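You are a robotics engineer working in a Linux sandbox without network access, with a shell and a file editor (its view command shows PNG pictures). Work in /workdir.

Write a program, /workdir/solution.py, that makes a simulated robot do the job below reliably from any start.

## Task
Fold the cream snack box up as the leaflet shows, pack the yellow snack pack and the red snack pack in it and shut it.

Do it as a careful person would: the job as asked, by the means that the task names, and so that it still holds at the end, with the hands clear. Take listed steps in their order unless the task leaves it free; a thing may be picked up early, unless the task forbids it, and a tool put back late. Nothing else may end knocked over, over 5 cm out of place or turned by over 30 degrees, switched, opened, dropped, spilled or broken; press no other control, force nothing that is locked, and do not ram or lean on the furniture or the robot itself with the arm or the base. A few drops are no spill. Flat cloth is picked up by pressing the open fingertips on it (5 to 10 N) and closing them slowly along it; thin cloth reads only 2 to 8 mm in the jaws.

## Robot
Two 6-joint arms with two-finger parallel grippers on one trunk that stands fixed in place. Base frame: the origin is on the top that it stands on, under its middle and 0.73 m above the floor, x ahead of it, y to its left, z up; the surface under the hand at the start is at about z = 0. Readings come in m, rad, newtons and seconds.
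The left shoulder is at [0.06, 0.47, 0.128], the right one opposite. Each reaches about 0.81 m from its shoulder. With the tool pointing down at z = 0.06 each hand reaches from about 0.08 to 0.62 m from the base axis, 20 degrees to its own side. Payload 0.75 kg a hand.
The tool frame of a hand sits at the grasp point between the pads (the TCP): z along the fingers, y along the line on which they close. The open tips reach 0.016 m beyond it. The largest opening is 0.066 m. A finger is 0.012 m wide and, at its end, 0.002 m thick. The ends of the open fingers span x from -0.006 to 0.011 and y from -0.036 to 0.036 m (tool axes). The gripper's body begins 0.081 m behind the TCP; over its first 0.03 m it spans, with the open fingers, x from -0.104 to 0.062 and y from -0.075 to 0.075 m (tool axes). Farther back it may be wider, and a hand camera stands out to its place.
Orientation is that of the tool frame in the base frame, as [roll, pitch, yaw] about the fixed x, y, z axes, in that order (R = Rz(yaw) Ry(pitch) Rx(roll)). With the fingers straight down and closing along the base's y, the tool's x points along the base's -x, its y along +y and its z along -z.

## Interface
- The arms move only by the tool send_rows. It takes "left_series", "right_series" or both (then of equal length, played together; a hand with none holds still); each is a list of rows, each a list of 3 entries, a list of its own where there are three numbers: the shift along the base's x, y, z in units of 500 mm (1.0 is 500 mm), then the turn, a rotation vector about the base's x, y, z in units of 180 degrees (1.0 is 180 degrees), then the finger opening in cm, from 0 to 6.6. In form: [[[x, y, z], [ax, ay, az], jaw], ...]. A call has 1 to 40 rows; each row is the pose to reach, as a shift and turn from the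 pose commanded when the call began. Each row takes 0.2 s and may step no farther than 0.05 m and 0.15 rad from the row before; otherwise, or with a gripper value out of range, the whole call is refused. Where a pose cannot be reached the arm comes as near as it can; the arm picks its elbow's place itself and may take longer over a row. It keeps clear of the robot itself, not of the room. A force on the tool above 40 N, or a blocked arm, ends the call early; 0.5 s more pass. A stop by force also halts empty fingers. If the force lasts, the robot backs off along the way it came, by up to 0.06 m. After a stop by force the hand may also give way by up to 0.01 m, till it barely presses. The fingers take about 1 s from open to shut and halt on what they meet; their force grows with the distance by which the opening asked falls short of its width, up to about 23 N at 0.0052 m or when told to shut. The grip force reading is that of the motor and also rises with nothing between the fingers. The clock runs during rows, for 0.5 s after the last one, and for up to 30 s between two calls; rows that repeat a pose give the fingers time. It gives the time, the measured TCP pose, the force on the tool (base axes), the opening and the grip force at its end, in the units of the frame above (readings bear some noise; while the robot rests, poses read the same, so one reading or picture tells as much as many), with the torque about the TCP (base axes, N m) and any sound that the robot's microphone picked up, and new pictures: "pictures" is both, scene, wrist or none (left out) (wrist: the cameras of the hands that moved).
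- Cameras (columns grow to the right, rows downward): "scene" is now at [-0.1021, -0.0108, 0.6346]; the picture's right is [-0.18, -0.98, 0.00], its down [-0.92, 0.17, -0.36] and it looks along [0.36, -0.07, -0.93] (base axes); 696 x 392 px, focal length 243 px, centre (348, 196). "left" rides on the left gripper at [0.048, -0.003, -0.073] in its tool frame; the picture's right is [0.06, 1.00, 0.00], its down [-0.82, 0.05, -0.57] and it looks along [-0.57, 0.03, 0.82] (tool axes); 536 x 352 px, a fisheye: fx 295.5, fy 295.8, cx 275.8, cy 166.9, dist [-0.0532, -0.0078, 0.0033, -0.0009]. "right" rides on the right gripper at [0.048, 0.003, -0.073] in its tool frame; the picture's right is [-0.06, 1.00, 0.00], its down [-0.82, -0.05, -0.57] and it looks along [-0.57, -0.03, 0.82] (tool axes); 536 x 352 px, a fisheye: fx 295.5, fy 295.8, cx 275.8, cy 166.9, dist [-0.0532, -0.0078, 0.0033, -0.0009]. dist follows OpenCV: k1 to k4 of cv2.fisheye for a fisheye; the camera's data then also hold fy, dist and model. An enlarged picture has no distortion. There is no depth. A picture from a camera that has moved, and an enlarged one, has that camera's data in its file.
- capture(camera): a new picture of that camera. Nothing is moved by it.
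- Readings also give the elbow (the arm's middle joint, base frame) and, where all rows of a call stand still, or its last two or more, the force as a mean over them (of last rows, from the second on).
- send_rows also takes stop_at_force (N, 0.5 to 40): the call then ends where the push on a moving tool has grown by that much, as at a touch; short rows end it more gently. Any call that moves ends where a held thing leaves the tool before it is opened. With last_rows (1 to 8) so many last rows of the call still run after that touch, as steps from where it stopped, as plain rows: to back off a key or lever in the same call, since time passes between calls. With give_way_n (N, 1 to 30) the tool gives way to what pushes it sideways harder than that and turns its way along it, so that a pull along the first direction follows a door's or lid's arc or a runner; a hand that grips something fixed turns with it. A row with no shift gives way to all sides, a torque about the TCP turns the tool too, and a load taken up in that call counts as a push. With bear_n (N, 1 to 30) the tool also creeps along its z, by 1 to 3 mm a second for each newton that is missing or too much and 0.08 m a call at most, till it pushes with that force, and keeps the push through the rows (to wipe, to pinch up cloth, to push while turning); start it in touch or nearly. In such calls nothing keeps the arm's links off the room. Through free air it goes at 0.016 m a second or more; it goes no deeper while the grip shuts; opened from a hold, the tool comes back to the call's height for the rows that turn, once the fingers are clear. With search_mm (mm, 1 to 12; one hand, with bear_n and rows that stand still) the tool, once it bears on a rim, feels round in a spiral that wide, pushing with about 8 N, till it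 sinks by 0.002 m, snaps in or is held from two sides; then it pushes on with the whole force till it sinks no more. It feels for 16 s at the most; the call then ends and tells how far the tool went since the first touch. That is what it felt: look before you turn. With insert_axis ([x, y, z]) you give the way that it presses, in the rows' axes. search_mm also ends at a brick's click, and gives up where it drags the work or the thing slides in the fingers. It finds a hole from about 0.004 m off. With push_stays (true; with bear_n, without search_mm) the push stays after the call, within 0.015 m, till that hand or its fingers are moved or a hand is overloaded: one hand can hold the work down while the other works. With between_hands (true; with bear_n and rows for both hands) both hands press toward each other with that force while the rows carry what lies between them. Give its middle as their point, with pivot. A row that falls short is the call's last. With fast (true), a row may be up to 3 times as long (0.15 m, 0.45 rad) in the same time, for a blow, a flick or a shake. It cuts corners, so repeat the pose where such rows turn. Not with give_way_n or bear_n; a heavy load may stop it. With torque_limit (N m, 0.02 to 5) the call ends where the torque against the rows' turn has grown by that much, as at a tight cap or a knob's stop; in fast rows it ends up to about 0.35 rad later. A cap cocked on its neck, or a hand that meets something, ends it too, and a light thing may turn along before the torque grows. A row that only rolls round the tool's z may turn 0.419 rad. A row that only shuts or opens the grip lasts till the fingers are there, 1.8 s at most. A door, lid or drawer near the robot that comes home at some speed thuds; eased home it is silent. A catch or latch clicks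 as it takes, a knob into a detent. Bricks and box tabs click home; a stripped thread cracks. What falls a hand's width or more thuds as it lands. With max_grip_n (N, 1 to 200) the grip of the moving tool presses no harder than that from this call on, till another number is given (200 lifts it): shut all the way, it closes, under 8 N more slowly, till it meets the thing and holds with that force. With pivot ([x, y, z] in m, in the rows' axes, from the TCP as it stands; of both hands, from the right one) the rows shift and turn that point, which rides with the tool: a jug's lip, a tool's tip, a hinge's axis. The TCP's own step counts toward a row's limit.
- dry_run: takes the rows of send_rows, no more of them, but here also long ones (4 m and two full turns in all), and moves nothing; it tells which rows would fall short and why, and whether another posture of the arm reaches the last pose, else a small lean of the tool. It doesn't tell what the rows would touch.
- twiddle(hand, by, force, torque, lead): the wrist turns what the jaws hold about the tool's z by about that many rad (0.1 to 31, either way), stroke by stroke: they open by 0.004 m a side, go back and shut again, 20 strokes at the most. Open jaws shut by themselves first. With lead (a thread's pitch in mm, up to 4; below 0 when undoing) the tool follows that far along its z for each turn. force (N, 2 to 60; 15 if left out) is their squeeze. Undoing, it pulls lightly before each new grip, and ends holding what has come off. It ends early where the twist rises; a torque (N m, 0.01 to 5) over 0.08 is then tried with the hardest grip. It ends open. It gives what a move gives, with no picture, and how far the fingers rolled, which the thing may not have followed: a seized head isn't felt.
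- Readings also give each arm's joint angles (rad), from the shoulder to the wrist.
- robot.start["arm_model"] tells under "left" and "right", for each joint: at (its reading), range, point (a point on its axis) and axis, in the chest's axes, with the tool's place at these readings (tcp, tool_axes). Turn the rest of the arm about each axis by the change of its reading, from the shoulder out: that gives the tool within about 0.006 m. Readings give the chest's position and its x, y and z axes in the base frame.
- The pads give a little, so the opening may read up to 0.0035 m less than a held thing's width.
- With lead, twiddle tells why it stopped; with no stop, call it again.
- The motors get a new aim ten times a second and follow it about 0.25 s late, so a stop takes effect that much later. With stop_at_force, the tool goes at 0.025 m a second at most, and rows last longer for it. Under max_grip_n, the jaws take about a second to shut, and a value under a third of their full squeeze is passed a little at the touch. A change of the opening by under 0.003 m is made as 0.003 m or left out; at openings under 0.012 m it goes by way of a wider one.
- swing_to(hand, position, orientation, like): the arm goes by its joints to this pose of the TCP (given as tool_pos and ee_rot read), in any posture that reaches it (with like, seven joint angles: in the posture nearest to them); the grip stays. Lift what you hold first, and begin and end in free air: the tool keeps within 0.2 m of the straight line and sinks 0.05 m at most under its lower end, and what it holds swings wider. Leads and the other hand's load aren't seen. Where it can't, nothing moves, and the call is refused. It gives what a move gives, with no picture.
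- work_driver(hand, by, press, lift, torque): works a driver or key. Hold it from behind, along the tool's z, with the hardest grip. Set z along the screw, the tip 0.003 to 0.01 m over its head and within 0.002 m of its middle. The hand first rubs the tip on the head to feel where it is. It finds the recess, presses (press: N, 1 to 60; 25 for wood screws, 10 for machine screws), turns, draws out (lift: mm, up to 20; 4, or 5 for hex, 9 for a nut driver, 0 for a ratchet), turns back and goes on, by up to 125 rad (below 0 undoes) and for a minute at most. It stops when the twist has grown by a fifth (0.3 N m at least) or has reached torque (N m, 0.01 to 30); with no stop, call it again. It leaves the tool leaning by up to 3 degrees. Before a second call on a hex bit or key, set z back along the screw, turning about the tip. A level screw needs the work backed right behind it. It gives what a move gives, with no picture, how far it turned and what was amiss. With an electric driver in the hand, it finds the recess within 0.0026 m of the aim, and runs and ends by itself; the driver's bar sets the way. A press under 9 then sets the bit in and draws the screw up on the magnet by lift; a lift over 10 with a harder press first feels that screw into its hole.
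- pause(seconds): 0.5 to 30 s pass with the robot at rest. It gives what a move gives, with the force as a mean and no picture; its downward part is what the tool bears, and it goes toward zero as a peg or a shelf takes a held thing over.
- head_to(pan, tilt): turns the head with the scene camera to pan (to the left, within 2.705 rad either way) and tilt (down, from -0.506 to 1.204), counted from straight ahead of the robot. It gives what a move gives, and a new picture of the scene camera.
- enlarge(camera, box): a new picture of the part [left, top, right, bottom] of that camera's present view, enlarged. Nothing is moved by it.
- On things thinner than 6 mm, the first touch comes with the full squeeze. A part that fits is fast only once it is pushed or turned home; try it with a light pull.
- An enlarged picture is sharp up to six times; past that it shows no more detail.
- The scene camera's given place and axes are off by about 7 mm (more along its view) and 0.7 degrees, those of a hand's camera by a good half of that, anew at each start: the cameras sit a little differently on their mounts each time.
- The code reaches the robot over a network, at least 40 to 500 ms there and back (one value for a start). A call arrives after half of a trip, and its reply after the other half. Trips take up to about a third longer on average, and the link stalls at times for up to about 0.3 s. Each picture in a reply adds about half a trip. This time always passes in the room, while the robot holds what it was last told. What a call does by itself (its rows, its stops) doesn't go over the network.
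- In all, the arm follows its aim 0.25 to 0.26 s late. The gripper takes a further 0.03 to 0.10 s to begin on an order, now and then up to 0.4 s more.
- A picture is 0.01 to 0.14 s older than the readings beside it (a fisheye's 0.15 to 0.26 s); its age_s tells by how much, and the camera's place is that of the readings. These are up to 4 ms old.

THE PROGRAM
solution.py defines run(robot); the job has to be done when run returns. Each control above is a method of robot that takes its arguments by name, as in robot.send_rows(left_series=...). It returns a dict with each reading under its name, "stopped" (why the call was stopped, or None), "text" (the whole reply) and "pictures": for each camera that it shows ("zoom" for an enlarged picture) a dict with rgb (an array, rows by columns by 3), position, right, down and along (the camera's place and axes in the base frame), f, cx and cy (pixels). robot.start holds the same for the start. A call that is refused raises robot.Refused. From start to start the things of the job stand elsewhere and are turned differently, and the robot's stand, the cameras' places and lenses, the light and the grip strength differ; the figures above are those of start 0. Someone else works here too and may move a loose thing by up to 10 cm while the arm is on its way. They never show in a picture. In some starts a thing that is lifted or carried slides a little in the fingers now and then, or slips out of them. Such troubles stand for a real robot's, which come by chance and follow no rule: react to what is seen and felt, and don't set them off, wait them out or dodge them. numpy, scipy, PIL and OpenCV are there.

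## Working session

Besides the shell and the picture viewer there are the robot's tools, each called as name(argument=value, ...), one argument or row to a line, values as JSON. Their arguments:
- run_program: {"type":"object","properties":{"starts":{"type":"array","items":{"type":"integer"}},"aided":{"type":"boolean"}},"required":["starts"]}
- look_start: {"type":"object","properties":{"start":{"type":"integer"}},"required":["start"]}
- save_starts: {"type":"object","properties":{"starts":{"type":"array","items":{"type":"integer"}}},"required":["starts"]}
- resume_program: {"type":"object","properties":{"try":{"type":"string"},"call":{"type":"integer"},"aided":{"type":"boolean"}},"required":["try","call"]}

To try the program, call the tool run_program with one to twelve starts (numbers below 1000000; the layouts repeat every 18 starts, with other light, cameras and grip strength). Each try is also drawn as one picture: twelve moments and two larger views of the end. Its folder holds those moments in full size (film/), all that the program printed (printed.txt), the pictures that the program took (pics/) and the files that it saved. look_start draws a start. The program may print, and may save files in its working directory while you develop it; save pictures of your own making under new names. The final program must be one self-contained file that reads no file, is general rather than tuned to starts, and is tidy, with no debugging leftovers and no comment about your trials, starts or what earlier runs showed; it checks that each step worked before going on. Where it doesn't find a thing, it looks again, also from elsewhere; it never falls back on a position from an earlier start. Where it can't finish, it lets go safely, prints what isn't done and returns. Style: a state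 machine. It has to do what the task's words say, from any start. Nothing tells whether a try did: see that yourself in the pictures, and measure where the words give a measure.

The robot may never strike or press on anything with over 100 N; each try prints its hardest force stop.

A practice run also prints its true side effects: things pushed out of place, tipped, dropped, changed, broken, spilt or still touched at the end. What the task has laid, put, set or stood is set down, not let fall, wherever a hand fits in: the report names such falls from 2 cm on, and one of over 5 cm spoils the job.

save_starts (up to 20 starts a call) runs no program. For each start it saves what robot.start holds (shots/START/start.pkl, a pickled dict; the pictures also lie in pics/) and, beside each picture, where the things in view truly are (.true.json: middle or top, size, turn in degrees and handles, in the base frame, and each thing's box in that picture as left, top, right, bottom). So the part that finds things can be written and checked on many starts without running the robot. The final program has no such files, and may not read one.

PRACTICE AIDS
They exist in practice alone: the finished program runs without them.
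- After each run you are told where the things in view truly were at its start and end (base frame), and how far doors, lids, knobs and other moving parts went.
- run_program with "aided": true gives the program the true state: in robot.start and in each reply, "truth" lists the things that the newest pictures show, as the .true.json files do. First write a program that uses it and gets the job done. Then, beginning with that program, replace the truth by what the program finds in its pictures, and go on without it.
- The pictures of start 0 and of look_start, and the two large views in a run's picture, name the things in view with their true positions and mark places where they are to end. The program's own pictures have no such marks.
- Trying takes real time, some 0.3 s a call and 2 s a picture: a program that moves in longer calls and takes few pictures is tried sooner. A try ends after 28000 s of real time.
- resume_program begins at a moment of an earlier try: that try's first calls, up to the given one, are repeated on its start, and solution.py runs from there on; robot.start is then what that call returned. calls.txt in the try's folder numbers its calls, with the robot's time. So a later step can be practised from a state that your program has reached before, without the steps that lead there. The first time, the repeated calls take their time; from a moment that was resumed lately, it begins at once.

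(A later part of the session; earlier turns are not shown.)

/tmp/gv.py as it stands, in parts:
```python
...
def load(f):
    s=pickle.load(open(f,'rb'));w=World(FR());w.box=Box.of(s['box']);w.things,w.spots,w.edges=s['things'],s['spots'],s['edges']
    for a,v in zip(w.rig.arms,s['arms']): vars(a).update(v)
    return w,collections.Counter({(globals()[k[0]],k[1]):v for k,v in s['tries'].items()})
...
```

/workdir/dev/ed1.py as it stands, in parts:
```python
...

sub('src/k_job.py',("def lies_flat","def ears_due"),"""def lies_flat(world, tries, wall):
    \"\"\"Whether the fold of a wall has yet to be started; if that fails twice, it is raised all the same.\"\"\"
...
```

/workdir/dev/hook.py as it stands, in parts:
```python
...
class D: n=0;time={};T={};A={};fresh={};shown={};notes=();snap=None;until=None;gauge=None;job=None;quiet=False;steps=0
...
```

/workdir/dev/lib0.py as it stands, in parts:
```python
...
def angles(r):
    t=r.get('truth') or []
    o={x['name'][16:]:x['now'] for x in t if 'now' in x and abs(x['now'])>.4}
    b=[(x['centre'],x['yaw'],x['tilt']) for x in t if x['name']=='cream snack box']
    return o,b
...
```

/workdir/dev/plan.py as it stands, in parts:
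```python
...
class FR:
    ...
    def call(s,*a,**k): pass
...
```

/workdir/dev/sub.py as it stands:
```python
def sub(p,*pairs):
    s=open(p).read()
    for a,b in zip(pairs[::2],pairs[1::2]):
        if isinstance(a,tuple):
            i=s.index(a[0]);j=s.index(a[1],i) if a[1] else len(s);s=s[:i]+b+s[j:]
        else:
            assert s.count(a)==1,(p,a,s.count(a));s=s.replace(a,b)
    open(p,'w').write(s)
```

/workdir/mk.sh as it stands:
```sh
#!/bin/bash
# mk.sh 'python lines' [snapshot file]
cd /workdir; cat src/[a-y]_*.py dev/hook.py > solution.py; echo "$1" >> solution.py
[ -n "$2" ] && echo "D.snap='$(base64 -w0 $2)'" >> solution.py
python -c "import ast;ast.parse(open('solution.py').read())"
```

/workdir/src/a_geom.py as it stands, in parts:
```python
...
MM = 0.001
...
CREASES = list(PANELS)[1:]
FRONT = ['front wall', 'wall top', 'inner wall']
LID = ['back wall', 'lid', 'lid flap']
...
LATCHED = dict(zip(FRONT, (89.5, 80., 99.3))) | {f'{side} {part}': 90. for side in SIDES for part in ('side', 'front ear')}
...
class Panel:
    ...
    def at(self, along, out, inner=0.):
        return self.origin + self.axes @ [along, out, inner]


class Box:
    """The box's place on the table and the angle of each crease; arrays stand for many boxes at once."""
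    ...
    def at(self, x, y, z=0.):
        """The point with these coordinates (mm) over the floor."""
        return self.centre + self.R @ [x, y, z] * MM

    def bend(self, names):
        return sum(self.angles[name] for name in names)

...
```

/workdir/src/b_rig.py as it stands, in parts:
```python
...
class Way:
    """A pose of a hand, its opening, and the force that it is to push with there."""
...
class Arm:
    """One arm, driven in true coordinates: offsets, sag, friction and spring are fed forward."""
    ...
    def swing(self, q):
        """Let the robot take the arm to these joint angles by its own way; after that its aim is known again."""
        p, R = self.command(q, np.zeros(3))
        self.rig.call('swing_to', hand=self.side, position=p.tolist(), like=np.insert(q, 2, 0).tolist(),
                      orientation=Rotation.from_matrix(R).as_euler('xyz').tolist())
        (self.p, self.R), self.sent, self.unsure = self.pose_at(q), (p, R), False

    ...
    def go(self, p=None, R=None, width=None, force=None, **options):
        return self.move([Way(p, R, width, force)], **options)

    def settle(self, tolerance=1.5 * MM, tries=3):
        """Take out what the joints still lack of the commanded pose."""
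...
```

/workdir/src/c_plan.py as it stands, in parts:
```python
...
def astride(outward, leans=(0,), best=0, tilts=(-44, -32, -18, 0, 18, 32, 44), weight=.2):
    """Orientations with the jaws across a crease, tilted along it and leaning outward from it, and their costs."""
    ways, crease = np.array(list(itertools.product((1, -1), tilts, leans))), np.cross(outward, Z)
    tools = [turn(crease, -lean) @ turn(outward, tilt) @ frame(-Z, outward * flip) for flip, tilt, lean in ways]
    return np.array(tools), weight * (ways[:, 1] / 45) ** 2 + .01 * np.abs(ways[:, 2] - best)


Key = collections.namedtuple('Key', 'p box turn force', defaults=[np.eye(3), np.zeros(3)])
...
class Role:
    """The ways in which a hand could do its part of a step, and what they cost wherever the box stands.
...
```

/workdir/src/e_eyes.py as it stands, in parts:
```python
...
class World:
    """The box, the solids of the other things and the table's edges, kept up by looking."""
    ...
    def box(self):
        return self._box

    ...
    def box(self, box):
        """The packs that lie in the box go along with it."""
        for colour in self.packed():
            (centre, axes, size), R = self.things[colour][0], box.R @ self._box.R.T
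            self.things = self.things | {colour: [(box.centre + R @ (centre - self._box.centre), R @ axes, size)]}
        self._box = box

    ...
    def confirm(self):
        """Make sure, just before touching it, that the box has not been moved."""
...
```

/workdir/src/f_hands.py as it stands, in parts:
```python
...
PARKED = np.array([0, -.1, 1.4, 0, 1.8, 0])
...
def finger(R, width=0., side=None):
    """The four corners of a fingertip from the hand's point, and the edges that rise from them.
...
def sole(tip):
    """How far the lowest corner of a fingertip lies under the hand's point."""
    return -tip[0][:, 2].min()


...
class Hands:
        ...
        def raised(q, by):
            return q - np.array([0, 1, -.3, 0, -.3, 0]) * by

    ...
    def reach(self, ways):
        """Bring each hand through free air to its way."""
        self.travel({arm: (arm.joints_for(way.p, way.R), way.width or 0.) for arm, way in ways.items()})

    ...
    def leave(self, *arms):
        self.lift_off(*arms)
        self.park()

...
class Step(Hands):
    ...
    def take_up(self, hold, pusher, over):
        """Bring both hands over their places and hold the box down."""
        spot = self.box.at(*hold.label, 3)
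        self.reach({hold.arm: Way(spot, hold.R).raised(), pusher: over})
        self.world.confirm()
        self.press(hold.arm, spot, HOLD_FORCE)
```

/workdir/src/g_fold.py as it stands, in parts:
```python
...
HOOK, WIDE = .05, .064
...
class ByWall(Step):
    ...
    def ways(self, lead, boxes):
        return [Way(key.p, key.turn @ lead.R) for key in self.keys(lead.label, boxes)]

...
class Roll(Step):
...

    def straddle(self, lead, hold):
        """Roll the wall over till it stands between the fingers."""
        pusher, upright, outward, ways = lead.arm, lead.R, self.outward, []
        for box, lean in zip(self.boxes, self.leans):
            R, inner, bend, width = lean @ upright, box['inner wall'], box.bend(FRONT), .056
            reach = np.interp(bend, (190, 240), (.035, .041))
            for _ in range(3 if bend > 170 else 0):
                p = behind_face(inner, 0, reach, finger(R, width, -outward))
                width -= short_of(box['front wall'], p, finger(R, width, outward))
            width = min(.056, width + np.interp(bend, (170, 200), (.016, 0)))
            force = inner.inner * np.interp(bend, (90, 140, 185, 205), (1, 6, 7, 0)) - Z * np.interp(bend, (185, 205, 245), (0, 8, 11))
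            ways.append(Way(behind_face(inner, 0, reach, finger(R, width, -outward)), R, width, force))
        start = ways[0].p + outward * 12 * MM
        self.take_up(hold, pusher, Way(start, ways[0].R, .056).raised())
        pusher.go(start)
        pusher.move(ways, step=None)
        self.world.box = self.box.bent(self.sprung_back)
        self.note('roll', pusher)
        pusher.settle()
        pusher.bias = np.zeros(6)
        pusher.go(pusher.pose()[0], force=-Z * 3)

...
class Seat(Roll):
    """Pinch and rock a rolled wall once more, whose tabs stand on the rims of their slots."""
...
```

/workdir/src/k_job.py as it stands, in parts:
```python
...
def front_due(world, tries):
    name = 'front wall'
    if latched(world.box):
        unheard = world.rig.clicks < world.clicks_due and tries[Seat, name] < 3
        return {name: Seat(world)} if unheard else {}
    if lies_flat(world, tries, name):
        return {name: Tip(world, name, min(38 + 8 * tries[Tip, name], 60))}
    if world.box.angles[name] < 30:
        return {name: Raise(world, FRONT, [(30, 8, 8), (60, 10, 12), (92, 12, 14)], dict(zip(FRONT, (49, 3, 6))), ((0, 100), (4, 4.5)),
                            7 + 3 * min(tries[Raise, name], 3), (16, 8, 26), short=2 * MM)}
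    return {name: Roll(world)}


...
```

View /workdir/pics/a.png

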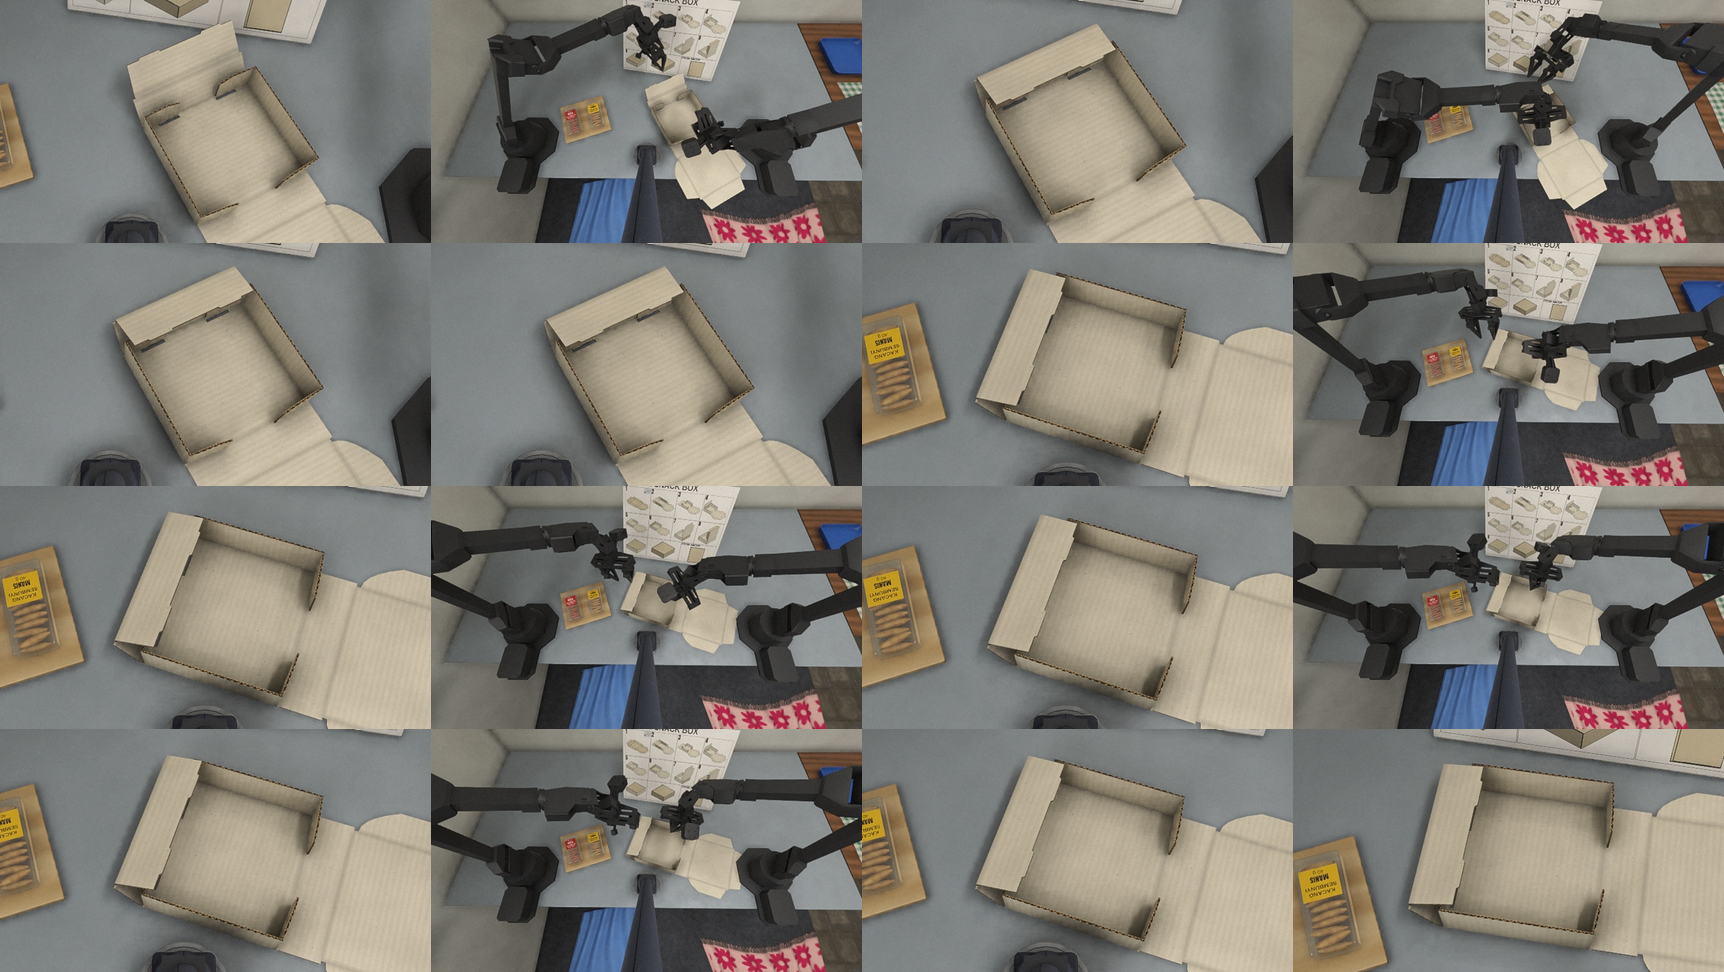

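```bash
cd /workdir && ./mk.sh "D.until=lambda j:True" && grep -n "def state" -A12 src/a_geom.py | head -40; grep -n "^PANELS" -A28 src/a_geom.py; grep -n "def look" -A45 src/e_eyes.py | head -90; grep -n "LATCHED\b" src/*.py | head
```

```text
154:    def state(self):
155-        return np.r_[self.centre[:2], self.yaw, [self.angles[name] for name in CREASES]]
156-
157-    def bent(self, angles):
158-        return Box(*self.centre[:2], self.yaw, self.angles | angles)
159-
160-    def placed(self, x, y, yaw):
161-        return Box(x, y, yaw, self.angles)
162-
163-    def tipped(self, wall, angle):
164-        """The box with its tray tipped up about this wall's crease, while the wall stays as it lies."""
165-        box = self.bent({wall: self.angles[wall] + angle})
166-        (R, t), (Q, s) = self.move(wall), box.move(wall)
92:PANELS = {
93-    'floor': (None, (0, 0), (0, 1), half([(94, -86.6), (94, 86.6)])),
94-    'front wall': ('floor', (0, -86.6), (0, -1), half([(94, -86.6), (95.4, -91.6), (95.4, -137.6)])),
95-    'wall top': ('front wall', (0, -137.6), (0, -1), half([(91.1, -137.6), (91.1, -144.4)])),
96-    'inner wall': ('wall top', (0, -144.4), (0, -1), half(
97-        [(91.1, -144.4), (88.2, -191.8), (70.5, -191.8), (68.5, -194.8), (35.5, -194.8), (33.5, -191.8)])),
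98-    'back wall': ('floor', (0, 86.6), (0, 1), half([(94, 86.6), (94, 137.6)])),
99-    'lid': ('back wall', (0, 137.6), (0, 1), half([(89.5, 137.6), (89.5, 300.8)])),
100-    'lid flap': ('lid', (0, 300.8), (0, 1), half([(84.5, 300.8), (73, 343.3)])),
101-}
102-SIDES = {'left': -1, 'right': 1}
103-for _name, _s in SIDES.items():
104-    PANELS[f'{_name} side'] = ('floor', (94 * _s, 0), (_s, 0),
105-                               [(94 * _s, -83.3), (145 * _s, -83.3), (145 * _s, 83.3), (94 * _s, 83.3)])
106-    for _end, _e in (('front', -1), ('back', 1)):
107-        PANELS[f'{_name} {_end} ear'] = (f'{_name} side', (120 * _s, 83.3 * _e), (0, _e), [
108-            (x * _s, y * _e) for x, y in ((97, 83.3), (97, 141.7), (133, 141.7), (143, 122), (143, 83.3))])
109-    PANELS[f'{_name} lid wing'] = ('lid', (89.5 * _s, 219), (_s, 0), [(x * _s, y) for x, y in (
110-        (89.5, 144), (98, 145.5), (106, 150.5), (115, 159.5), (124, 173), (132.4, 191), (132.4, 278), (89.5, 294))])
111-SLOTS = [[(x * _s, y) for x, y in ((33.5, -81.5), (33.5, -76.8), (70.1, -76.8), (70.1, -81.5))] for _s in SIDES.values()]
112-FRAME, FRAME_LINE = half([(80.8, 145), (80.8, 292)]), 1.7 * MM  # printed on the lid's outer face
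113-CREASES = list(PANELS)[1:]
114-FRONT = ['front wall', 'wall top', 'inner wall']
115-LID = ['back wall', 'lid', 'lid flap']
116-CARD = 3 * MM
117-LATCHED = dict(zip(FRONT, (89.5, 80., 99.3))) | {f'{side} {part}': 90. for side in SIDES for part in ('side', 'front ear')}
118-CLOSED = {'back wall': 88.5, 'lid flap': 88.} | {f'{side} {part}': 89. for side in SIDES for part in ('lid wing', 'back ear')}
119-RIM_SPACING = 6
120-
240:    def look(self):
241-        """Bring the box's state and the other things' places up to date, if need be with the head turned aside."""
242-        for pan in None, .45, -.45:
243-            self.wide(pan)
244-            box = self.make_out()
245-            if pan:
246-                self.wide(0)
247-            if box:
248-                self.box, self.pending = flattened(box), {}
249-                for name, place in list(self.spots.items()):
250-                    self.find_thing(name, around(place, .012, 9, .2))
251-                return
252-        raise GiveUp('the box is not to be made out')
253-
254-    def follow(self, guess, loose):
255-        """Bring the box's place and the loose creases up to date while the hands are lowering the lid."""
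256-        self.wide()
257-        view = self.zoom(guess.corners(), .05)
258-        view.learn_card(guess)
259-        held, near = {name: angle for name, angle in guess.angles.items() if name not in loose}, around(guess.state()[:3], .008, 5, .25)
260-        starts = [search_box(view, guess.bent({'lid': guess.angles['lid'] + off}), near, .008, 4) for off in (-8, -2, 4)]
261-        box, _ = max((fit_box(view, start, loose, held) for start in starts), key=lambda fit: fit[1])
262-        self.box = box if Outline(view, box).share(view)[0] > .6 else guess
263-
264-    def confirm(self):
265-        """Make sure, just before touching it, that the box has not been moved."""
266-        view = self.wide()
267-        moved = self.nearby(view, self.box)
268-        if (np.abs(moved.corners(['floor']) - self.box.corners(['floor'])).max() > 5 * MM
269-                and Outline(view, moved).score(view, .6) > Outline(view, self.box).score(view, .6) + 15):
270-            self.box = moved
271-            raise Retry('the box has been moved')
272-
273-    def rest_height(self, point):
274-        """How high the face lies on which a pack at this point rests."""
275-        if self.in_box(point):
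276-            return CARD
277-        return BOARD[2] * ('board' not in self.things or distance(point * [1, 1, 0], self.things['board']) < .01)
278-
279-    def packed(self):
280-        return [colour for colour in COLOURS if colour in self.things and self.in_box(self.things[colour][0][0])]
281-
282-    def in_box(self, point):
283-        return bool((np.abs((point - self.box.centre) @ self.box.R)[:2] < (.094, .085)).all())
284-
285-    def across_box(self, colour):
src/a_geom.py:117:LATCHED = dict(zip(FRONT, (89.5, 80., 99.3))) | {f'{side} {part}': 90. for side in SIDES for part in ('side', 'front ear')}
src/a_geom.py:233:    return (LATCHED if latched(box) else {}) | (CLOSED if closed(box) else {})
src/g_fold.py:195:    expected, sprung_back = LATCHED, dict(zip(FRONT, (52, 55, 45)))
```

run_program(
  starts=[235],
  aided=true,
)

```text
start 235: the program ran to its end; ended at 195 s after 98 calls; force stops 0; side effects: none; picture: runs/101_start235/film.png
truly, at the start (base frame, m): cream snack box middle [0.104, -0.172, 0.002], turned 162.0 degrees; yellow snack pack middle [0.176, 0.221, 0.02], turned 107.0 degrees; cream snack box inside top [0.104, -0.174, 0.003], turned 162.0 degrees; red snack pack middle [0.145, 0.31, 0.02], turned 111.0 degrees; box leaflet middle [0.481, -0.107, 0.133], turned -100.0 degrees; cream snack box left front ear middle [0.253, -0.102, 0.002], turned to -0.0 degrees (shut 90.0, open 0.0); cream snack box left side middle [0.218, -0.209, 0.002], turned to 0.0 degrees (shut 90.0, open 0.0); cream snack box front wall middle [0.139, -0.066, 0.002], turned to -0.0 degrees (shut 90.0, open 0.0); cream snack box wall top middle [0.148, -0.038, 0.002], turned to -0.0 degrees (shut 90.0, open 0.0); cream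 snack box inner wall middle [0.157, -0.011, 0.002], turned to -0.0 degrees (shut 90.0, open 0.0); cream snack box left back ear middle [0.184, -0.316, 0.002], turned to 0.0 degrees (shut 90.0, open 0.0); small board middle [0.161, 0.266, 0.005], turned 109.0 degrees; cream snack box back wall middle [0.07, -0.279, 0.002], turned to -0.0 degrees (shut 90.0, open 0.0); cream snack box right front ear middle [0.025, -0.029, 0.002], turned to -0.0 degrees (shut 90.0, open 0.0); cream snack box right side middle [-0.009, -0.136, 0.002], turned to 0.0 degrees (shut 90.0, open 0.0); cream snack box left lid wing middle [0.14, -0.418, 0.002], turned to 0.0 degrees (shut 90.0, open 0.0)
truly, at the end (base frame, m): cream snack box middle [0.104, -0.172, 0.002], turned 162.0 degrees; yellow snack pack middle [0.176, 0.221, 0.02], turned 107.0 degrees; cream snack box inside top [0.104, -0.174, 0.003], turned 162.0 degrees; red snack pack middle [0.145, 0.31, 0.02], turned 111.0 degrees; cream snack box left lid wing middle [0.14, -0.418, 0.002], turned to 0.0 degrees (shut 90.0, open 0.0); cream snack box left back ear middle [0.184, -0.316, 0.002], turned to 0.0 degrees (shut 90.0, open 0.0); small board middle [0.161, 0.266, 0.005], turned 109.0 degrees; cream snack box left side middle [0.218, -0.209, 0.002], turned to 0.0 degrees (shut 90.0, open 0.0); box leaflet middle [0.481, -0.107, 0.133], turned -100.0 degrees
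truly, parts that move: cream snack box left front ear turns from 90 (shut) to 0 (open) degrees: -0 at the start, -0 to -0 on the way, -0 at the end; cream snack box left side turns from 90 (shut) to 0 (open) degrees: 0 at the start, 0 to 0 on the way, 0 at the end; cream snack box front wall turns from 90 (shut) to 0 (open) degrees: -0 at the start, -0 to -0 on the way, -0 at the end; cream snack box wall top turns from 90 (shut) to 0 (open) degrees: -0 at the start, -0 to -0 on the way, -0 at the end; cream snack box inner wall turns from 90 (shut) to 0 (open) degrees: -0 at the start, -0 to -0 on the way, -0 at the end; cream snack box left back ear turns from 90 (shut) to 0 (open) degrees: 0 at the start, 0 to 0 on the way, 0 at the end; cream snack box back wall turns from 90 (shut) to 0 (open) degrees: -0 at the start, -0 to -0 on the way, -0 at the end; cream snack box right front ear turns from 90 (shut) to 0 (open) degrees: -0 at the start, -0 to -0 on the way, -0 at the end
The box is folded, packed and shut.
```

```bash
cd /workdir && ls runs/101_start235/*.pkl; cat runs/101_start235/log.txt | cut -c1-200; cat > dev/res.py <<'EOF'
import pickle,sys
s=pickle.load(open(sys.argv[1],'rb'));s['state']='front';s['A']={}
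for a in s['arms']: a['unsure']=True
pickle.dump(s,open('dev/front.pkl','wb'))
EOF
python dev/res.py $(ls runs/101_start235/snap*.pkl | tail -1)
cat > dev/extra.py <<'EOF'
_first=World.look
def _fromtruth(w):
    World.look=_first
    w.rig.call('head_to',pan=0,tilt=1.2) if 0 else None
    w.rig.call('capture',camera='scene')
    b=D.T['cream snack box']
    a={k:88. for k in CREASES if 'side' in k or 'ear' in k}|dict.fromkeys(LID+['left lid wing','right lid wing'],0.)|dict(zip(FRONT,D.guess))|D.A
    w.box=Box(*b['centre'][:2],np.radians(b['yaw']),a);D.shown={}
    for arm in w.rig.arms: arm.swing(PARKED)
    _first(w)
World.look=_fromtruth
_mv=Arm.move
def _split(a,ways,**k):
    if D.split and len(ways)>8 and _tb.extract_stack()[-2].name=='straddle':
        st=_tb.sys._getframe(1).f_locals['self']
        for i in range(0,len(ways),2):
            r=_mv(a,ways[i:i+2],**k);st.note('row %d/%d [%s]'%(i+2,len(ways),','.join('%.0f'%st.boxes[min(i+1,len(st.boxes)-1)].angles[n] for n in FRONT)),a)
        return r
    return _mv(a,ways,**k)
Arm.move=_split
EOF
./mk.sh "$(cat dev/extra.py)
D.split=1;D.guess=(52,37,78);D.notes=('Roll','Seat');D.until=lambda j:D.steps>1 or j.state!='front'" dev/front.pkl
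```

```text
runs/101_start235/look0098.pkl
runs/101_start235/sights.pkl
runs/101_start235/snap0098.pkl
11 survey @99,-170,161 e-4,1,-0.7 l479,-110e3 b158,263e3 r145,308e1 y175,220e0 edges []
98   look @99,-170,161 e-4,1,-0.7 0.99 
  cal l 10 off [-0.3 -0.2 -0.6 -1.6  1.4  2.5] shift [ 5.3  3.2 -2. ] cam [0.3 1.1 2.7] miss 0.7 1.2
  cal r 10 off [-2.1 -0.1 -0.   4.5 -0.4 -2.7] shift [-9.6 -1.   0. ] cam [0.6 0.5 3.2] miss 1.1 1.6
UNTIL
98 PRINT The box is folded, packed and shut.
END done LS0 RS0 LF-0 RF-0 LB0 RB0 F-0 T-0 I-0 B-0 L0 LW0 RW0
took 177s, 98 calls, clock 194 {'send_rows': 109, 'swing_to': 1, 'head_to': 4, 'enlarge': 2, 'capture': 27, 'pause': 19}
```

resume_program(
  try="100_start235",
  call=360,
  aided=true,
)

```text
start 235: the program ran to its end; ended at 867 s after 34 calls; force stops 1, the hardest at 51 N; side effects: none; picture: runs/102_start235/film.png
truly, at the start (base frame, m): cream snack box middle [0.104, -0.172, 0.002], turned 162.0 degrees; yellow snack pack middle [0.176, 0.221, 0.02], turned 107.0 degrees; cream snack box inside top [0.104, -0.174, 0.003], turned 162.0 degrees; red snack pack middle [0.145, 0.31, 0.02], turned 111.0 degrees; box leaflet middle [0.481, -0.107, 0.133], turned -100.0 degrees; cream snack box left front ear middle [0.253, -0.102, 0.002], turned to -0.0 degrees (shut 90.0, open 0.0); cream snack box left side middle [0.218, -0.209, 0.002], turned to 0.0 degrees (shut 90.0, open 0.0); cream snack box front wall middle [0.139, -0.066, 0.002], turned to -0.0 degrees (shut 90.0, open 0.0); cream snack box wall top middle [0.148, -0.038, 0.002], turned to -0.0 degrees (shut 90.0, open 0.0); cream snack box inner wall middle [0.157, -0.011, 0.002], turned to -0.0 degrees (shut 90.0, open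 0.0); cream snack box left back ear middle [0.184, -0.316, 0.002], turned to 0.0 degrees (shut 90.0, open 0.0); small board middle [0.161, 0.266, 0.005], turned 109.0 degrees; cream snack box back wall middle [0.07, -0.279, 0.002], turned to -0.0 degrees (shut 90.0, open 0.0); cream snack box right front ear middle [0.025, -0.029, 0.002], turned to -0.0 degrees (shut 90.0, open 0.0); cream snack box right side middle [-0.009, -0.136, 0.002], turned to 0.0 degrees (shut 90.0, open 0.0); cream snack box left lid wing middle [0.14, -0.418, 0.002], turned to 0.0 degrees (shut 90.0, open 0.0)
truly, at the end (base frame, m): cream snack box middle [0.159, -0.14, 0.002], turned 117.0 degrees; yellow snack pack middle [0.176, 0.221, 0.02], turned 107.0 degrees; cream snack box inside top [0.158, -0.141, 0.003], turned 117.0 degrees; red snack pack middle [0.145, 0.31, 0.02], turned 111.0 degrees; cream snack box left side middle [0.202, -0.224, 0.027], turned to 89.6 degrees (shut 90.0, open 0.0); small board middle [0.161, 0.266, 0.005], turned 109.0 degrees; box leaflet middle [0.481, -0.107, 0.133], turned -100.0 degrees; cream snack box left front ear middle [0.263, -0.16, 0.027], turned to 89.5 degrees (shut 90.0, open 0.0)
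truly, parts that move: cream snack box left front ear turns from 90 (shut) to 0 (open) degrees: -0 at the start, -38 to 151.7 on the way, 89.5 at the end; cream snack box left side turns from 90 (shut) to 0 (open) degrees: 0 at the start, 0 to 148.9 on the way, 89.6 at the end; cream snack box front wall turns from 90 (shut) to 0 (open) degrees: -0 at the start, -0.1 to 90.6 on the way, 51.9 at the end; cream snack box wall top turns from 90 (shut) to 0 (open) degrees: -0 at the start, -0 to 96.9 on the way, 44.4 at the end; cream snack box inner wall turns from 90 (shut) to 0 (open) degrees: -0 at the start, -0 to 132.9 on the way, 76.9 at the end; cream snack box left back ear turns from 90 (shut) to 0 (open) degrees: 0 at the start, -37.9 to 148.1 on the way, 84.6 at the end; cream snack box back wall turns from 90 (shut) to 0 (open) degrees: -0 at the start, -2 to 0.5 on the way, 0 at the end; cream snack box right front ear turns from 90 (shut) to 0 (open) degrees: -0 at the start, -36.7 to 152.2 on the way, 89.5 at the end
While rolling the front wall in: stopped in row 2 (left hand): the force on the tool passed its limit at 51 N (the readings are from after the stop); the commanded pose is now the measured one
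The box is folded, packed and shut.
```

```bash
cd /workdir; cat runs/102_start235/log.txt | cut -c1-200; ls runs/102_start235/pics
```

```text
103   look LS89 RS89? LF88(90) RF86? LB84? RB84? F54? T40? I81? @154,-139,116 e-4,1,-0.6 0.89 
103 Roll F 0.2 l[-3  0] r[ 0 -6]
110     row 2/14 [61,40,81] l [  -0.2 -114.7   47.2] e [ -0.2 -16.8  -0.3] F [ -9.5   4.3 -10.9] w49 F51 T45 I77 LS90 LF88 RS90 RF88
112     row 4/14 [76,40,81] l [  -2.6 -109.6   51.4] e [ -2.6 -28.9   4.9] F [-13.7   7.  -16. ] w40 F51 T45 I77 LS90 LF90 RS90 RF90
114     row 6/14 [91,40,81] l [  -6.3 -106.    55.3] e [ -6.3 -38.   14.5] F [-14.2   9.3 -20.5] w39 F52 T45 I77 LS90 LF96 RS90 RF96
116     row 8/14 [91,54,81] l [  -6.9 -104.1   58.2] e [ -6.9 -34.1  24.4] F [-19.    9.4 -25.2] w38 F53 T45 I77 LS90 LF103 RS90 RF102
118     row 10/14 [90,68,81] l [  -6.8 -101.9   61.2] e [ -6.8 -27.5  34. ] F [-22.   10.5 -30.2] w38 F54 T45 I77 LS90 LF108 RS90 RF108
!! 119 stopped in row 2 (left hand): the force on the tool passed its limit at 51 N (the readings are from after the  < play1786 straddle1776 _split2639
119 PRINT While rolling the front wall in: stopped in row 2 (left hand): the force on the tool passed its limit at 51 N (the readings are from after the stop); the commanded pose is now the measured o
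132   look RS90 RF108(81) T45(47) I77 @155,-139,116 e-4,0,-0.9 0.84 
UNTIL
132 PRINT The box is folded, packed and shut.
END done LS90 RS90 LF90 RF108 LB85 RB85 F54 T45 I77 B0 L-0 LW0
took 594s, 132 calls, clock 866 {'capture': 5, 'swing_to': 1, 'enlarge': 0, 'send_rows': 25}
410_zoom.json
410_zoom.png
411_scene.json
411_scene.png
414_scene.json
414_scene.png
415_zoom.json
415_zoom.png
418_scene.json
418_scene.png
422_scene.json
422_scene.png
424_scene.json
424_scene.png
426_scene.json
426_scene.png
428_scene.json
428_scene.png
430_scene.json
430_scene.png
443_scene.json
443_scene.png
444_zoom.json
444_zoom.png
```

```bash
cd /workdir && PYTHONPATH=dev:$PYTHONPATH python - <<'EOF'
from sub import sub
sub('src/g_fold.py',
"""        start = ways[0].p + outward * 12 * MM
        self.take_up(hold, pusher, Way(start, ways[0].R, .056).raised())
""","""        ways = self.caught(ways) if self.box.bend(FRONT) > 120 else ways
        start = ways[0].p + outward * 12 * MM
        self.take_up(hold, pusher, Way(start, ways[0].R, ways[0].width).raised())
""",
"""    def straddle(self, lead, hold):
        \"\"\"Roll the wall over till it stands between the fingers.\"\"\"
""","""    def caught(self, ways):
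        \"\"\"An inner wall that overhangs would jam on the ears: the outer finger of the wide-open hand first stands the front wall up.\"\"\"
        upright = np.argmax([box.angles['front wall'] for box in self.boxes])
        way, rims = ways[upright], np.array([box['wall top'].origin for box in self.boxes[:upright + 1]])
        across = way.R[:, 1] * np.sign(way.R[:, 1] @ self.outward)
        stages = [(shift, WIDE) for shift in rims - rims[-1]] + [(0, width) for width in np.linspace(WIDE, way.width, 5)]
        return [Way(way.p + shift - across * (width - way.width) / 2, way.R, width, -self.outward * 4) for shift, width in stages] + ways[upright:]

    def straddle(self, lead, hold):
        \"\"\"Roll the wall over till it stands between the fingers.\"\"\"
""")
EOF
sed -i "s/st.boxes\[min(i+1,len(st.boxes)-1)\]/st.boxes[max(0,min(i+1-len(ways)+len(st.boxes),len(st.boxes)-1))]/" dev/extra.py
./mk.sh "$(cat dev/extra.py)
D.split=1;D.guess=(52,37,78);D.notes=('Roll','Seat');D.until=lambda j:D.steps>1 or j.state!='front'" dev/front.pkl
```

```text
(no output)
```

resume_program(
  try="100_start235",
  call=360,
  aided=true,
)

```text
start 235: the program ran to its end; ended at 897 s after 64 calls; force stops 0; side effects: none; picture: runs/103_start235/film.png
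truly, at the start (base frame, m): cream snack box middle [0.104, -0.172, 0.002], turned 162.0 degrees; yellow snack pack middle [0.176, 0.221, 0.02], turned 107.0 degrees; cream snack box inside top [0.104, -0.174, 0.003], turned 162.0 degrees; red snack pack middle [0.145, 0.31, 0.02], turned 111.0 degrees; box leaflet middle [0.481, -0.107, 0.133], turned -100.0 degrees; cream snack box left front ear middle [0.253, -0.102, 0.002], turned to -0.0 degrees (shut 90.0, open 0.0); cream snack box left side middle [0.218, -0.209, 0.002], turned to 0.0 degrees (shut 90.0, open 0.0); cream snack box front wall middle [0.139, -0.066, 0.002], turned to -0.0 degrees (shut 90.0, open 0.0); cream snack box wall top middle [0.148, -0.038, 0.002], turned to -0.0 degrees (shut 90.0, open 0.0); cream snack box inner wall middle [0.157, -0.011, 0.002], turned to -0.0 degrees (shut 90.0, open 0.0); cream snack box left back ear middle [0.184, -0.316, 0.002], turned to 0.0 degrees (shut 90.0, open 0.0); small board middle [0.161, 0.266, 0.005], turned 109.0 degrees; cream snack box back wall middle [0.07, -0.279, 0.002], turned to -0.0 degrees (shut 90.0, open 0.0); cream snack box right front ear middle [0.025, -0.029, 0.002], turned to -0.0 degrees (shut 90.0, open 0.0); cream snack box right side middle [-0.009, -0.136, 0.002], turned to 0.0 degrees (shut 90.0, open 0.0); cream snack box left lid wing middle [0.14, -0.418, 0.002], turned to 0.0 degrees (shut 90.0, open 0.0)
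truly, at the end (base frame, m): cream snack box middle [0.158, -0.141, 0.002], turned 117.0 degrees; yellow snack pack middle [0.176, 0.221, 0.02], turned 107.0 degrees; cream snack box inside top [0.156, -0.142, 0.003], turned 117.0 degrees; red snack pack middle [0.145, 0.31, 0.02], turned 111.0 degrees; cream snack box left side middle [0.201, -0.225, 0.027], turned to 89.2 degrees (shut 90.0, open 0.0); small board middle [0.161, 0.266, 0.005], turned 109.0 degrees; box leaflet middle [0.481, -0.107, 0.133], turned -100.0 degrees
truly, parts that move: cream snack box left front ear turns from 90 (shut) to 0 (open) degrees: -0 at the start, -0 to 90.5 on the way, 89.6 at the end; cream snack box left side turns from 90 (shut) to 0 (open) degrees: 0 at the start, 0 to 89.3 on the way, 89.2 at the end; cream snack box front wall turns from 90 (shut) to 0 (open) degrees: -0 at the start, -0 to 90.5 on the way, 89.8 at the end; cream snack box wall top turns from 90 (shut) to 0 (open) degrees: -0 at the start, -0 to 72.4 on the way, 71 at the end; cream snack box inner wall turns from 90 (shut) to 0 (open) degrees: -0 at the start, -0 to 119.6 on the way, 107.8 at the end; cream snack box left back ear turns from 90 (shut) to 0 (open) degrees: 0 at the start, 0 to 84.6 on the way, 84.6 at the end; cream snack box back wall turns from 90 (shut) to 0 (open) degrees: -0 at the start, -0 to 1.3 on the way, 0 at the end; cream snack box right front ear turns from 90 (shut) to 0 (open) degrees: -0 at the start, -0 to 90.5 on the way, 89.6 at the end
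The box is folded, packed and shut.
```

```bash
cd /workdir; cat runs/103_start235/log.txt | cut -c1-200
```

```text
103   look LS89 RS89? LF88(90) RF92? LB84? RB84? F54? T40? I81? @154,-139,116 e-4,1,-0.6 0.87 
103 Roll F 0.2 l[-3  0] r[ 0 -6]
112     row 2/20 [54,40,81] l [  0.9 -74.3  36.6] e [0.9 7.2 1.9] F [-3.8  2.7  0.3] w66 F66 T43 I76 LS89 LF88 RS89 RF88
114     row 4/20 [54,40,81] l [  1.1 -63.6  39.9] e [1.1 5.6 0.5] F [-2.5  3.3  0.8] w66 F79 T43 I76 LS89 LF89 RS89 RF89
116     row 6/20 [54,40,81] l [  0.7 -54.9  40.9] e [ 0.7  1.3 -0. ] F [-4.   3.7  0.2] w66 F89 T43 I76 LS89 LF90 RS89 RF90
118     row 8/20 [61,40,81] l [  0.5 -57.6  40.9] e [ 0.5  1.5 -0. ] F [ 2.8  2.1 -2.4] w58 F90 T43 I76 LS89 LF90 RS89 RF90
120     row 10/20 [76,40,81] l [  0.  -63.3  39.8] e [ 0.   1.7 -1.1] F [ 5.8  1.3 -0.5] w47 F90 T43 I76 LS89 LF90 RS89 RF90
122     row 12/20 [91,40,81] l [  2.3 -71.3  36.3] e [ 2.3 -3.4 -4.6] F [ 3.7  1.1 -1.7] w41 F84 T49 I83 LS89 LF89 RS89 RF89
124     row 14/20 [91,54,81] l [  5.2 -73.   19. ] e [  5.2  -3.  -14.8] F [-4.1  2.  -1.7] w38 F87 T54 I94 LS89 LF89 RS89 RF89
126     row 16/20 [90,68,81] l [  5.  -81.7  10.9] e [  5.   -7.2 -16.3] F [-5.4  2.6 -7.1] w37 F88 T54 I104 LS89 LF90 RS89 RF90
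128     row 18/20 [90,82,81] l [  3.9 -80.6   9.7] e [  3.9  -0.6 -10. ] F [ 1.5  1.  -7.7] w30 F90 T56 I108 LS89 LF90 RS89 RF90
!! 129 stopped in row 2 (left hand): the held thing left the tool; the commanded pose is now the measured one < play1795 straddle1785 _split2648
131     row 20/20 [90,90,81] l [  2.  -89.5   9.1] e [ 2.  -6.4 -7.4] F [ 0.9  0.8 -5.8] w26 F90 T62 I116 LS89 LF90 RS89 RF90
132     roll l [  2.  -89.5   9.1] e [ 2.  -6.4 -7.4] F [ 0.9  0.8 -5.8] w26 F90 T62 I115 LS89 LF90 RS89 RF90
139     pinch l [ -2.6 -84.1  24.4] e [-2.6 -3.1  6.3] F [-3.5  2.9 -3.7] w13 F90 T62 I118 LS89 LF90 RS89 RF90
143     rocked l [ -1.1 -82.4  26. ] e [ 0.6 -0.8  0.2] F [-4.4  1.7 -1. ] w9 F90 T68 I112 LS89 LF90 RS89 RF90
147     rocked l [ -1.5 -82.7  28.2] e [ 0.1 -0.9  2.3] F [-5.6  2.8 -4.2] w11 F90 T71 I109 LS89 LF90 RS89 RF90
151     rocked l [ -1.9 -83.   28.4] e [-0.  -1.4  2.4] F [-6.9  2.7 -4.7] w13 F90 T72 I108 LS89 LF90 RS89 RF90
162   look RF90 F90 T71(80) I108(99) @153,-140,116 e-5,0,-0.9 0.73 
UNTIL
162 PRINT The box is folded, packed and shut.
END done LS89 RS89 LF90 RF90 LB85 RB85 F90 T71 I108 B0 L-0 LW0 RW0
took 77s, 162 calls, clock 896 {'capture': 11, 'swing_to': 1, 'enlarge': 0, 'send_rows': 53, 'pause': 1}
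```

```bash
cd /workdir && grep -n "^def astride" -A16 src/c_plan.py; grep -n "^class Role" -A22 src/c_plan.py; grep -n "^class PressShut" -A32 src/i_shut.py; grep -n "^def latched" -A5 src/a_geom.py; grep -n "POKERS" src/c_plan.py
```

```text
112:def astride(outward, leans=(0,), best=0, tilts=(-44, -32, -18, 0, 18, 32, 44), weight=.2):
113-    """Orientations with the jaws across a crease, tilted along it and leaning outward from it, and their costs."""
114-    ways, crease = np.array(list(itertools.product((1, -1), tilts, leans))), np.cross(outward, Z)
115-    tools = [turn(crease, -lean) @ turn(outward, tilt) @ frame(-Z, outward * flip) for flip, tilt, lean in ways]
116-    return np.array(tools), weight * (ways[:, 1] / 45) ** 2 + .01 * np.abs(ways[:, 2] - best)
117-
118-
119-Key = collections.namedtuple('Key', 'p box turn force', defaults=[np.eye(3), np.zeros(3)])
120-Part = collections.namedtuple('Part', 'arm label R q')
121-GIVE = np.array([1.4, 1.4, .4]) * MM  # roughly how far a hand gives for each newton
122-
123-
124-class Role:
125-    """The ways in which a hand could do its part of a step, and what they cost wherever the box stands.
126-
127-    A stroke is (label, keys, orientations, their costs). A key is a point that the hand passes, the box as it
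128-    then is, by what the hand has turned and how it pushes. The fingers may touch the `touched` panels and `handled` things.
124:class Role:
125-    """The ways in which a hand could do its part of a step, and what they cost wherever the box stands.
126-
127-    A stroke is (label, keys, orientations, their costs). A key is a point that the hand passes, the box as it
128-    then is, by what the hand has turned and how it pushes. The fingers may touch the `touched` panels and `handled` things.
129-    A helper `meets` the leading hand at pairs of keys; if none are given, it stays at its first key.
130-    """
131-
132-    def __init__(self, strokes, width, touched, handled=(), meets=None, hover=HOVER):
133-        self.width, self.touched, self.handled, self.meets, self.gaps = width, touched, handled, meets, {}
134-        self.labels, self.boxes = [stroke[0] for stroke in strokes], [key.box for key in strokes[0][1]]
135-        self.stroke = np.concatenate([np.full(len(stroke[2]), i) for i, stroke in enumerate(strokes)])
136-        self.plain = np.concatenate([stroke[2] for stroke in strokes])
137-        paths = [keys + [Key(keys[0].p + hover * Z, None, keys[0].turn)] for _, keys, _, _ in strokes]
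138-        self.points, turns, self.forces = (np.array([[getattr(key, field) for key in path] for path in paths]).swapaxes(0, 1)[:, self.stroke]
139-                                           for field in ('p', 'turn', 'force'))
140-        self.tools = turns @ self.plain
141-        self.hands = np.float32(hand_spheres(self.points, self.tools, width))
142-        self.solids = [(box.solids([name for name in PANELS if name not in touched]), box.solids(touched))
143-                       for box in self.boxes + self.boxes[:1]]
144-        gap = np.min([np.minimum(room(hand, rest) + 3 * MM, room(hand, handles, FINGERS))
145-                      for hand, (rest, handles) in zip(self.hands, self.solids)], 0)
146-        self.cost = np.concatenate([stroke[3] for stroke in strokes]) + crowding(gap, .015) + crowding(headroom(self.hands).min(0), .018)
203:class PressShut(Step):
204-    """Press down a lid whose flap is in."""
205-
206-    expected, movable = Shut.expected, False
207-
208-    def __init__(self, world):
209-        super().__init__(world)
210-        self.spot = self.box.at(0, -58, 54)
211-        self.roles = Role([(None, [Key(self.spot + Z * .025, self.box)], POKERS[0], 6 * POKERS[1])], 0., LID),
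212-
213-    def play(self, lead):
214-        self.reach({lead.arm: Way(self.spot, lead.R).raised()})
215-        self.world.confirm()
216-        lead.arm.move([Way(self.spot + Z * .035), Way(self.spot + Z * sole(finger(lead.R)), force=-Z * 4)], step=.006)
217-        self.leave(lead.arm)
215:def latched(box):
216-    """Whether the inner wall's tabs are in their slots, which holds the front and the sides fast."""
217-    return box.angles['front wall'] > 82 and box.bend(FRONT) > 262
218-
219-
220-def closed(box):
109:POKERS = leaning()
```

```bash
cd /workdir && cat >> src/g_fold.py <<'EOF'


class Tamp(Step):
    """Press on the top of a rolled wall with shut fingers, whose tips lie across it, till the tabs click."""

    expected = LATCHED

    def __init__(self, world):
        super().__init__(world)
        self.spot = self.box.at(0, -81, 55)
        tools = astride(self.box.R @ X, (0, -15, 15, -30, 30), 0, (-10, 0, 10), weight=2)
        self.roles = Role([(None, [Key(self.spot, self.box, force=-Z * 25)], *tools)], 0., FRONT + ['left front ear', 'right front ear']),

    def play(self, lead):
        arm, spot = lead.arm, self.spot + Z * sole(finger(lead.R))
        self.reach({arm: Way(spot, lead.R).raised()})
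        self.world.confirm()
        arm.go(spot + Z * .008)
        arm.settle()
        for force in 18, 25, 32:
            if self.rig.clicks < self.world.clicks_due:
                arm.go(spot, force=-Z * force)
                self.note('tamped', arm)
        self.leave(arm)
EOF
PYTHONPATH=dev:$PYTHONPATH python - <<'EOF'
from sub import sub
sub('src/k_job.py',
"""        unheard = world.rig.clicks < world.clicks_due and tries[Seat, name] < 3
        return {name: Seat(world)} if unheard else {}
""","""        unheard = world.rig.clicks < world.clicks_due and tries[Seat, name] < 3
        return {name: (Seat if tries[Seat, name] < tries[Tamp, name] else Tamp)(world)} if unheard else {}
""")
EOF
./mk.sh "$(cat dev/extra.py)
D.split=0;D.guess=(52,37,78);D.notes=('Roll','Seat','Tamp');D.until=lambda j:D.steps>4 or j.state!='front'" dev/front.pkl
```

```text
(no output)
```

resume_program(
  try="100_start235",
  call=360,
  aided=true,
)

```text
start 235: the program ran to its end; ended at 907 s after 58 calls; force stops 0; side effects: none; picture: runs/104_start235/film.png
truly, at the start (base frame, m): cream snack box middle [0.104, -0.172, 0.002], turned 162.0 degrees; yellow snack pack middle [0.176, 0.221, 0.02], turned 107.0 degrees; cream snack box inside top [0.104, -0.174, 0.003], turned 162.0 degrees; red snack pack middle [0.145, 0.31, 0.02], turned 111.0 degrees; box leaflet middle [0.481, -0.107, 0.133], turned -100.0 degrees; cream snack box left front ear middle [0.253, -0.102, 0.002], turned to -0.0 degrees (shut 90.0, open 0.0); cream snack box left side middle [0.218, -0.209, 0.002], turned to 0.0 degrees (shut 90.0, open 0.0); cream snack box front wall middle [0.139, -0.066, 0.002], turned to -0.0 degrees (shut 90.0, open 0.0);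 cream snack box wall top middle [0.148, -0.038, 0.002], turned to -0.0 degrees (shut 90.0, open 0.0); cream snack box inner wall middle [0.157, -0.011, 0.002], turned to -0.0 degrees (shut 90.0, open 0.0); cream snack box left back ear middle [0.184, -0.316, 0.002], turned to 0.0 degrees (shut 90.0, open 0.0); small board middle [0.161, 0.266, 0.005], turned 109.0 degrees; cream snack box back wall middle [0.07, -0.279, 0.002], turned to -0.0 degrees (shut 90.0, open 0.0); cream snack box right front ear middle [0.025, -0.029, 0.002], turned to -0.0 degrees (shut 90.0, open 0.0); cream snack box right side middle [-0.009, -0.136, 0.002], turned to 0.0 degrees (shut 90.0, open 0.0); cream snack box left lid wing middle [0.14, -0.418, 0.002], turned to 0.0 degrees (shut 90.0, open 0.0)
truly, at the end (base frame, m): cream snack box middle [0.159, -0.142, 0.002], turned 117.0 degrees; yellow snack pack middle [0.176, 0.221, 0.02], turned 107.0 degrees; cream snack box inside top [0.157, -0.143, 0.003], turned 117.0 degrees; red snack pack middle [0.145, 0.31, 0.02], turned 111.0 degrees; cream snack box left side middle [0.202, -0.226, 0.027], turned to 88.7 degrees (shut 90.0, open 0.0); small board middle [0.161, 0.266, 0.005], turned 109.0 degrees; box leaflet middle [0.481, -0.107, 0.133], turned -100.0 degrees
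truly, parts that move: cream snack box left front ear turns from 90 (shut) to 0 (open) degrees: -0 at the start, -0 to 90.2 on the way, 89.6 at the end; cream snack box left side turns from 90 (shut) to 0 (open) degrees: 0 at the start, 0 to 89.3 on the way, 88.7 at the end; cream snack box front wall turns from 90 (shut) to 0 (open) degrees: -0 at the start, -0 to 90.5 on the way, 89.5 at the end; cream snack box wall top turns from 90 (shut) to 0 (open) degrees: -0 at the start, -0 to 80.8 on the way, 80.8 at the end; cream snack box inner wall turns from 90 (shut) to 0 (open) degrees: -0 at the start, -0 to 119.7 on the way, 98.3 at the end; cream snack box left back ear turns from 90 (shut) to 0 (open) degrees: 0 at the start, 0 to 84.6 on the way, 84.6 at the end; cream snack box back wall turns from 90 (shut) to 0 (open) degrees: -0 at the start, -0.1 to 1.3 on the way, -0.1 at the end; cream snack box right front ear turns from 90 (shut) to 0 (open) degrees: -0 at the start, -0 to 90.2 on the way, 89.6 at the end
The box is folded, packed and shut.
```

```bash
cd /workdir; cat runs/104_start235/log.txt | cut -c1-200
```

```text
103   look LS89 RS89? LF88(90) RF92? LB84? RB84? F54? T40? I81? @154,-139,116 e-4,1,-0.6 0.87 
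103 Roll F 0.2 l[-3  0] r[ 0 -6]
!! 111 stopped in row 20 (left hand): the held thing left the tool; the commanded pose is now the measured one < play1795 straddle1785 _split2674
113     roll l [  4.2 -83.2   8.9] e [ 4.2 -0.2 -7.6] F [ 0.   0.1 -4. ] w25 F90 T57 I113 LS89 LF90 RS89 RF90
120     pinch l [ -4.8 -84.   27.8] e [-3.  -1.9  9.3] F [-6.5  1.9 -2.7] w13 F90 T61 I119 LS89 LF90 RS89 RF90
124     rocked l [ -4.9 -82.9  27.8] e [-0.  -0.4  0.4] F [-2.2  1.8 -2.5] w10 F90 T69 I111 LS89 LF90 RS89 RF90
128     rocked l [ -4.1 -83.1  29.1] e [ 0.9 -0.8  1.3] F [-6.7  2.1 -3.9] w11 F90 T76 I105 LS89 LF90 RS89 RF90
132     rocked l [ -5.4 -83.5  30.2] e [-0.4 -1.2  2.1] F [-5.   3.4 -4.5] w12 F90 T73 I107 LS89 LF90 RS89 RF90
143   look RF90 F90 T72(80) I107(99) @154,-142,115 e-5,0,-1.1 0.78 
143 Tamp F 0.0 r[0 0]
149     tamped r [ -3.4 -74.1  43.6] e [ -3.4   6.9 -11.4] F [ 1.   0.1 -9.8] w0 F90 T76 I103 LS89 LF90 RS89 RF90
TEXT 150 heard: click, click
151     tamped r [ -3.3 -74.5  43.1] e [ -3.3   6.5 -11.9] F [  0.2   0.4 -14.5] w0 F90 T81 I98 LS89 LF90 RS89 RF90
156   look T81 I98 @154,-142,115 e-5,0,-1.0 0.74 
UNTIL
156 PRINT The box is folded, packed and shut.
END done LS89 RS89 LF90 RF90 LB85 RB85 F90 T81 I98 B-0 L0 LW0 RW0
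took 75s, 156 calls, clock 906 {'capture': 8, 'swing_to': 1, 'enlarge': 1, 'send_rows': 52, 'pause': 1}
```

```bash
cd /workdir && PYTHONPATH=dev:$PYTHONPATH python - <<'EOF'
from sub import sub
sub('src/g_fold.py',
"self.spot = self.box.at(0, -81, 55)","self.spot = self.box.at(0, -83, 54)",
"""        arm.settle()
        for force in 18, 25, 32:""","""        arm.settle()
        arm.go(spot, force=-Z * 3)
        self.note('touched', arm)
        for force in 16, 23, 30:""")
EOF
./mk.sh "$(cat dev/extra.py)
D.split=0;D.guess=(52,37,78);D.notes=('Roll','Seat','Tamp');D.until=lambda j:D.steps>4 or j.state!='front'" dev/front.pkl
```

```text
(no output)
```

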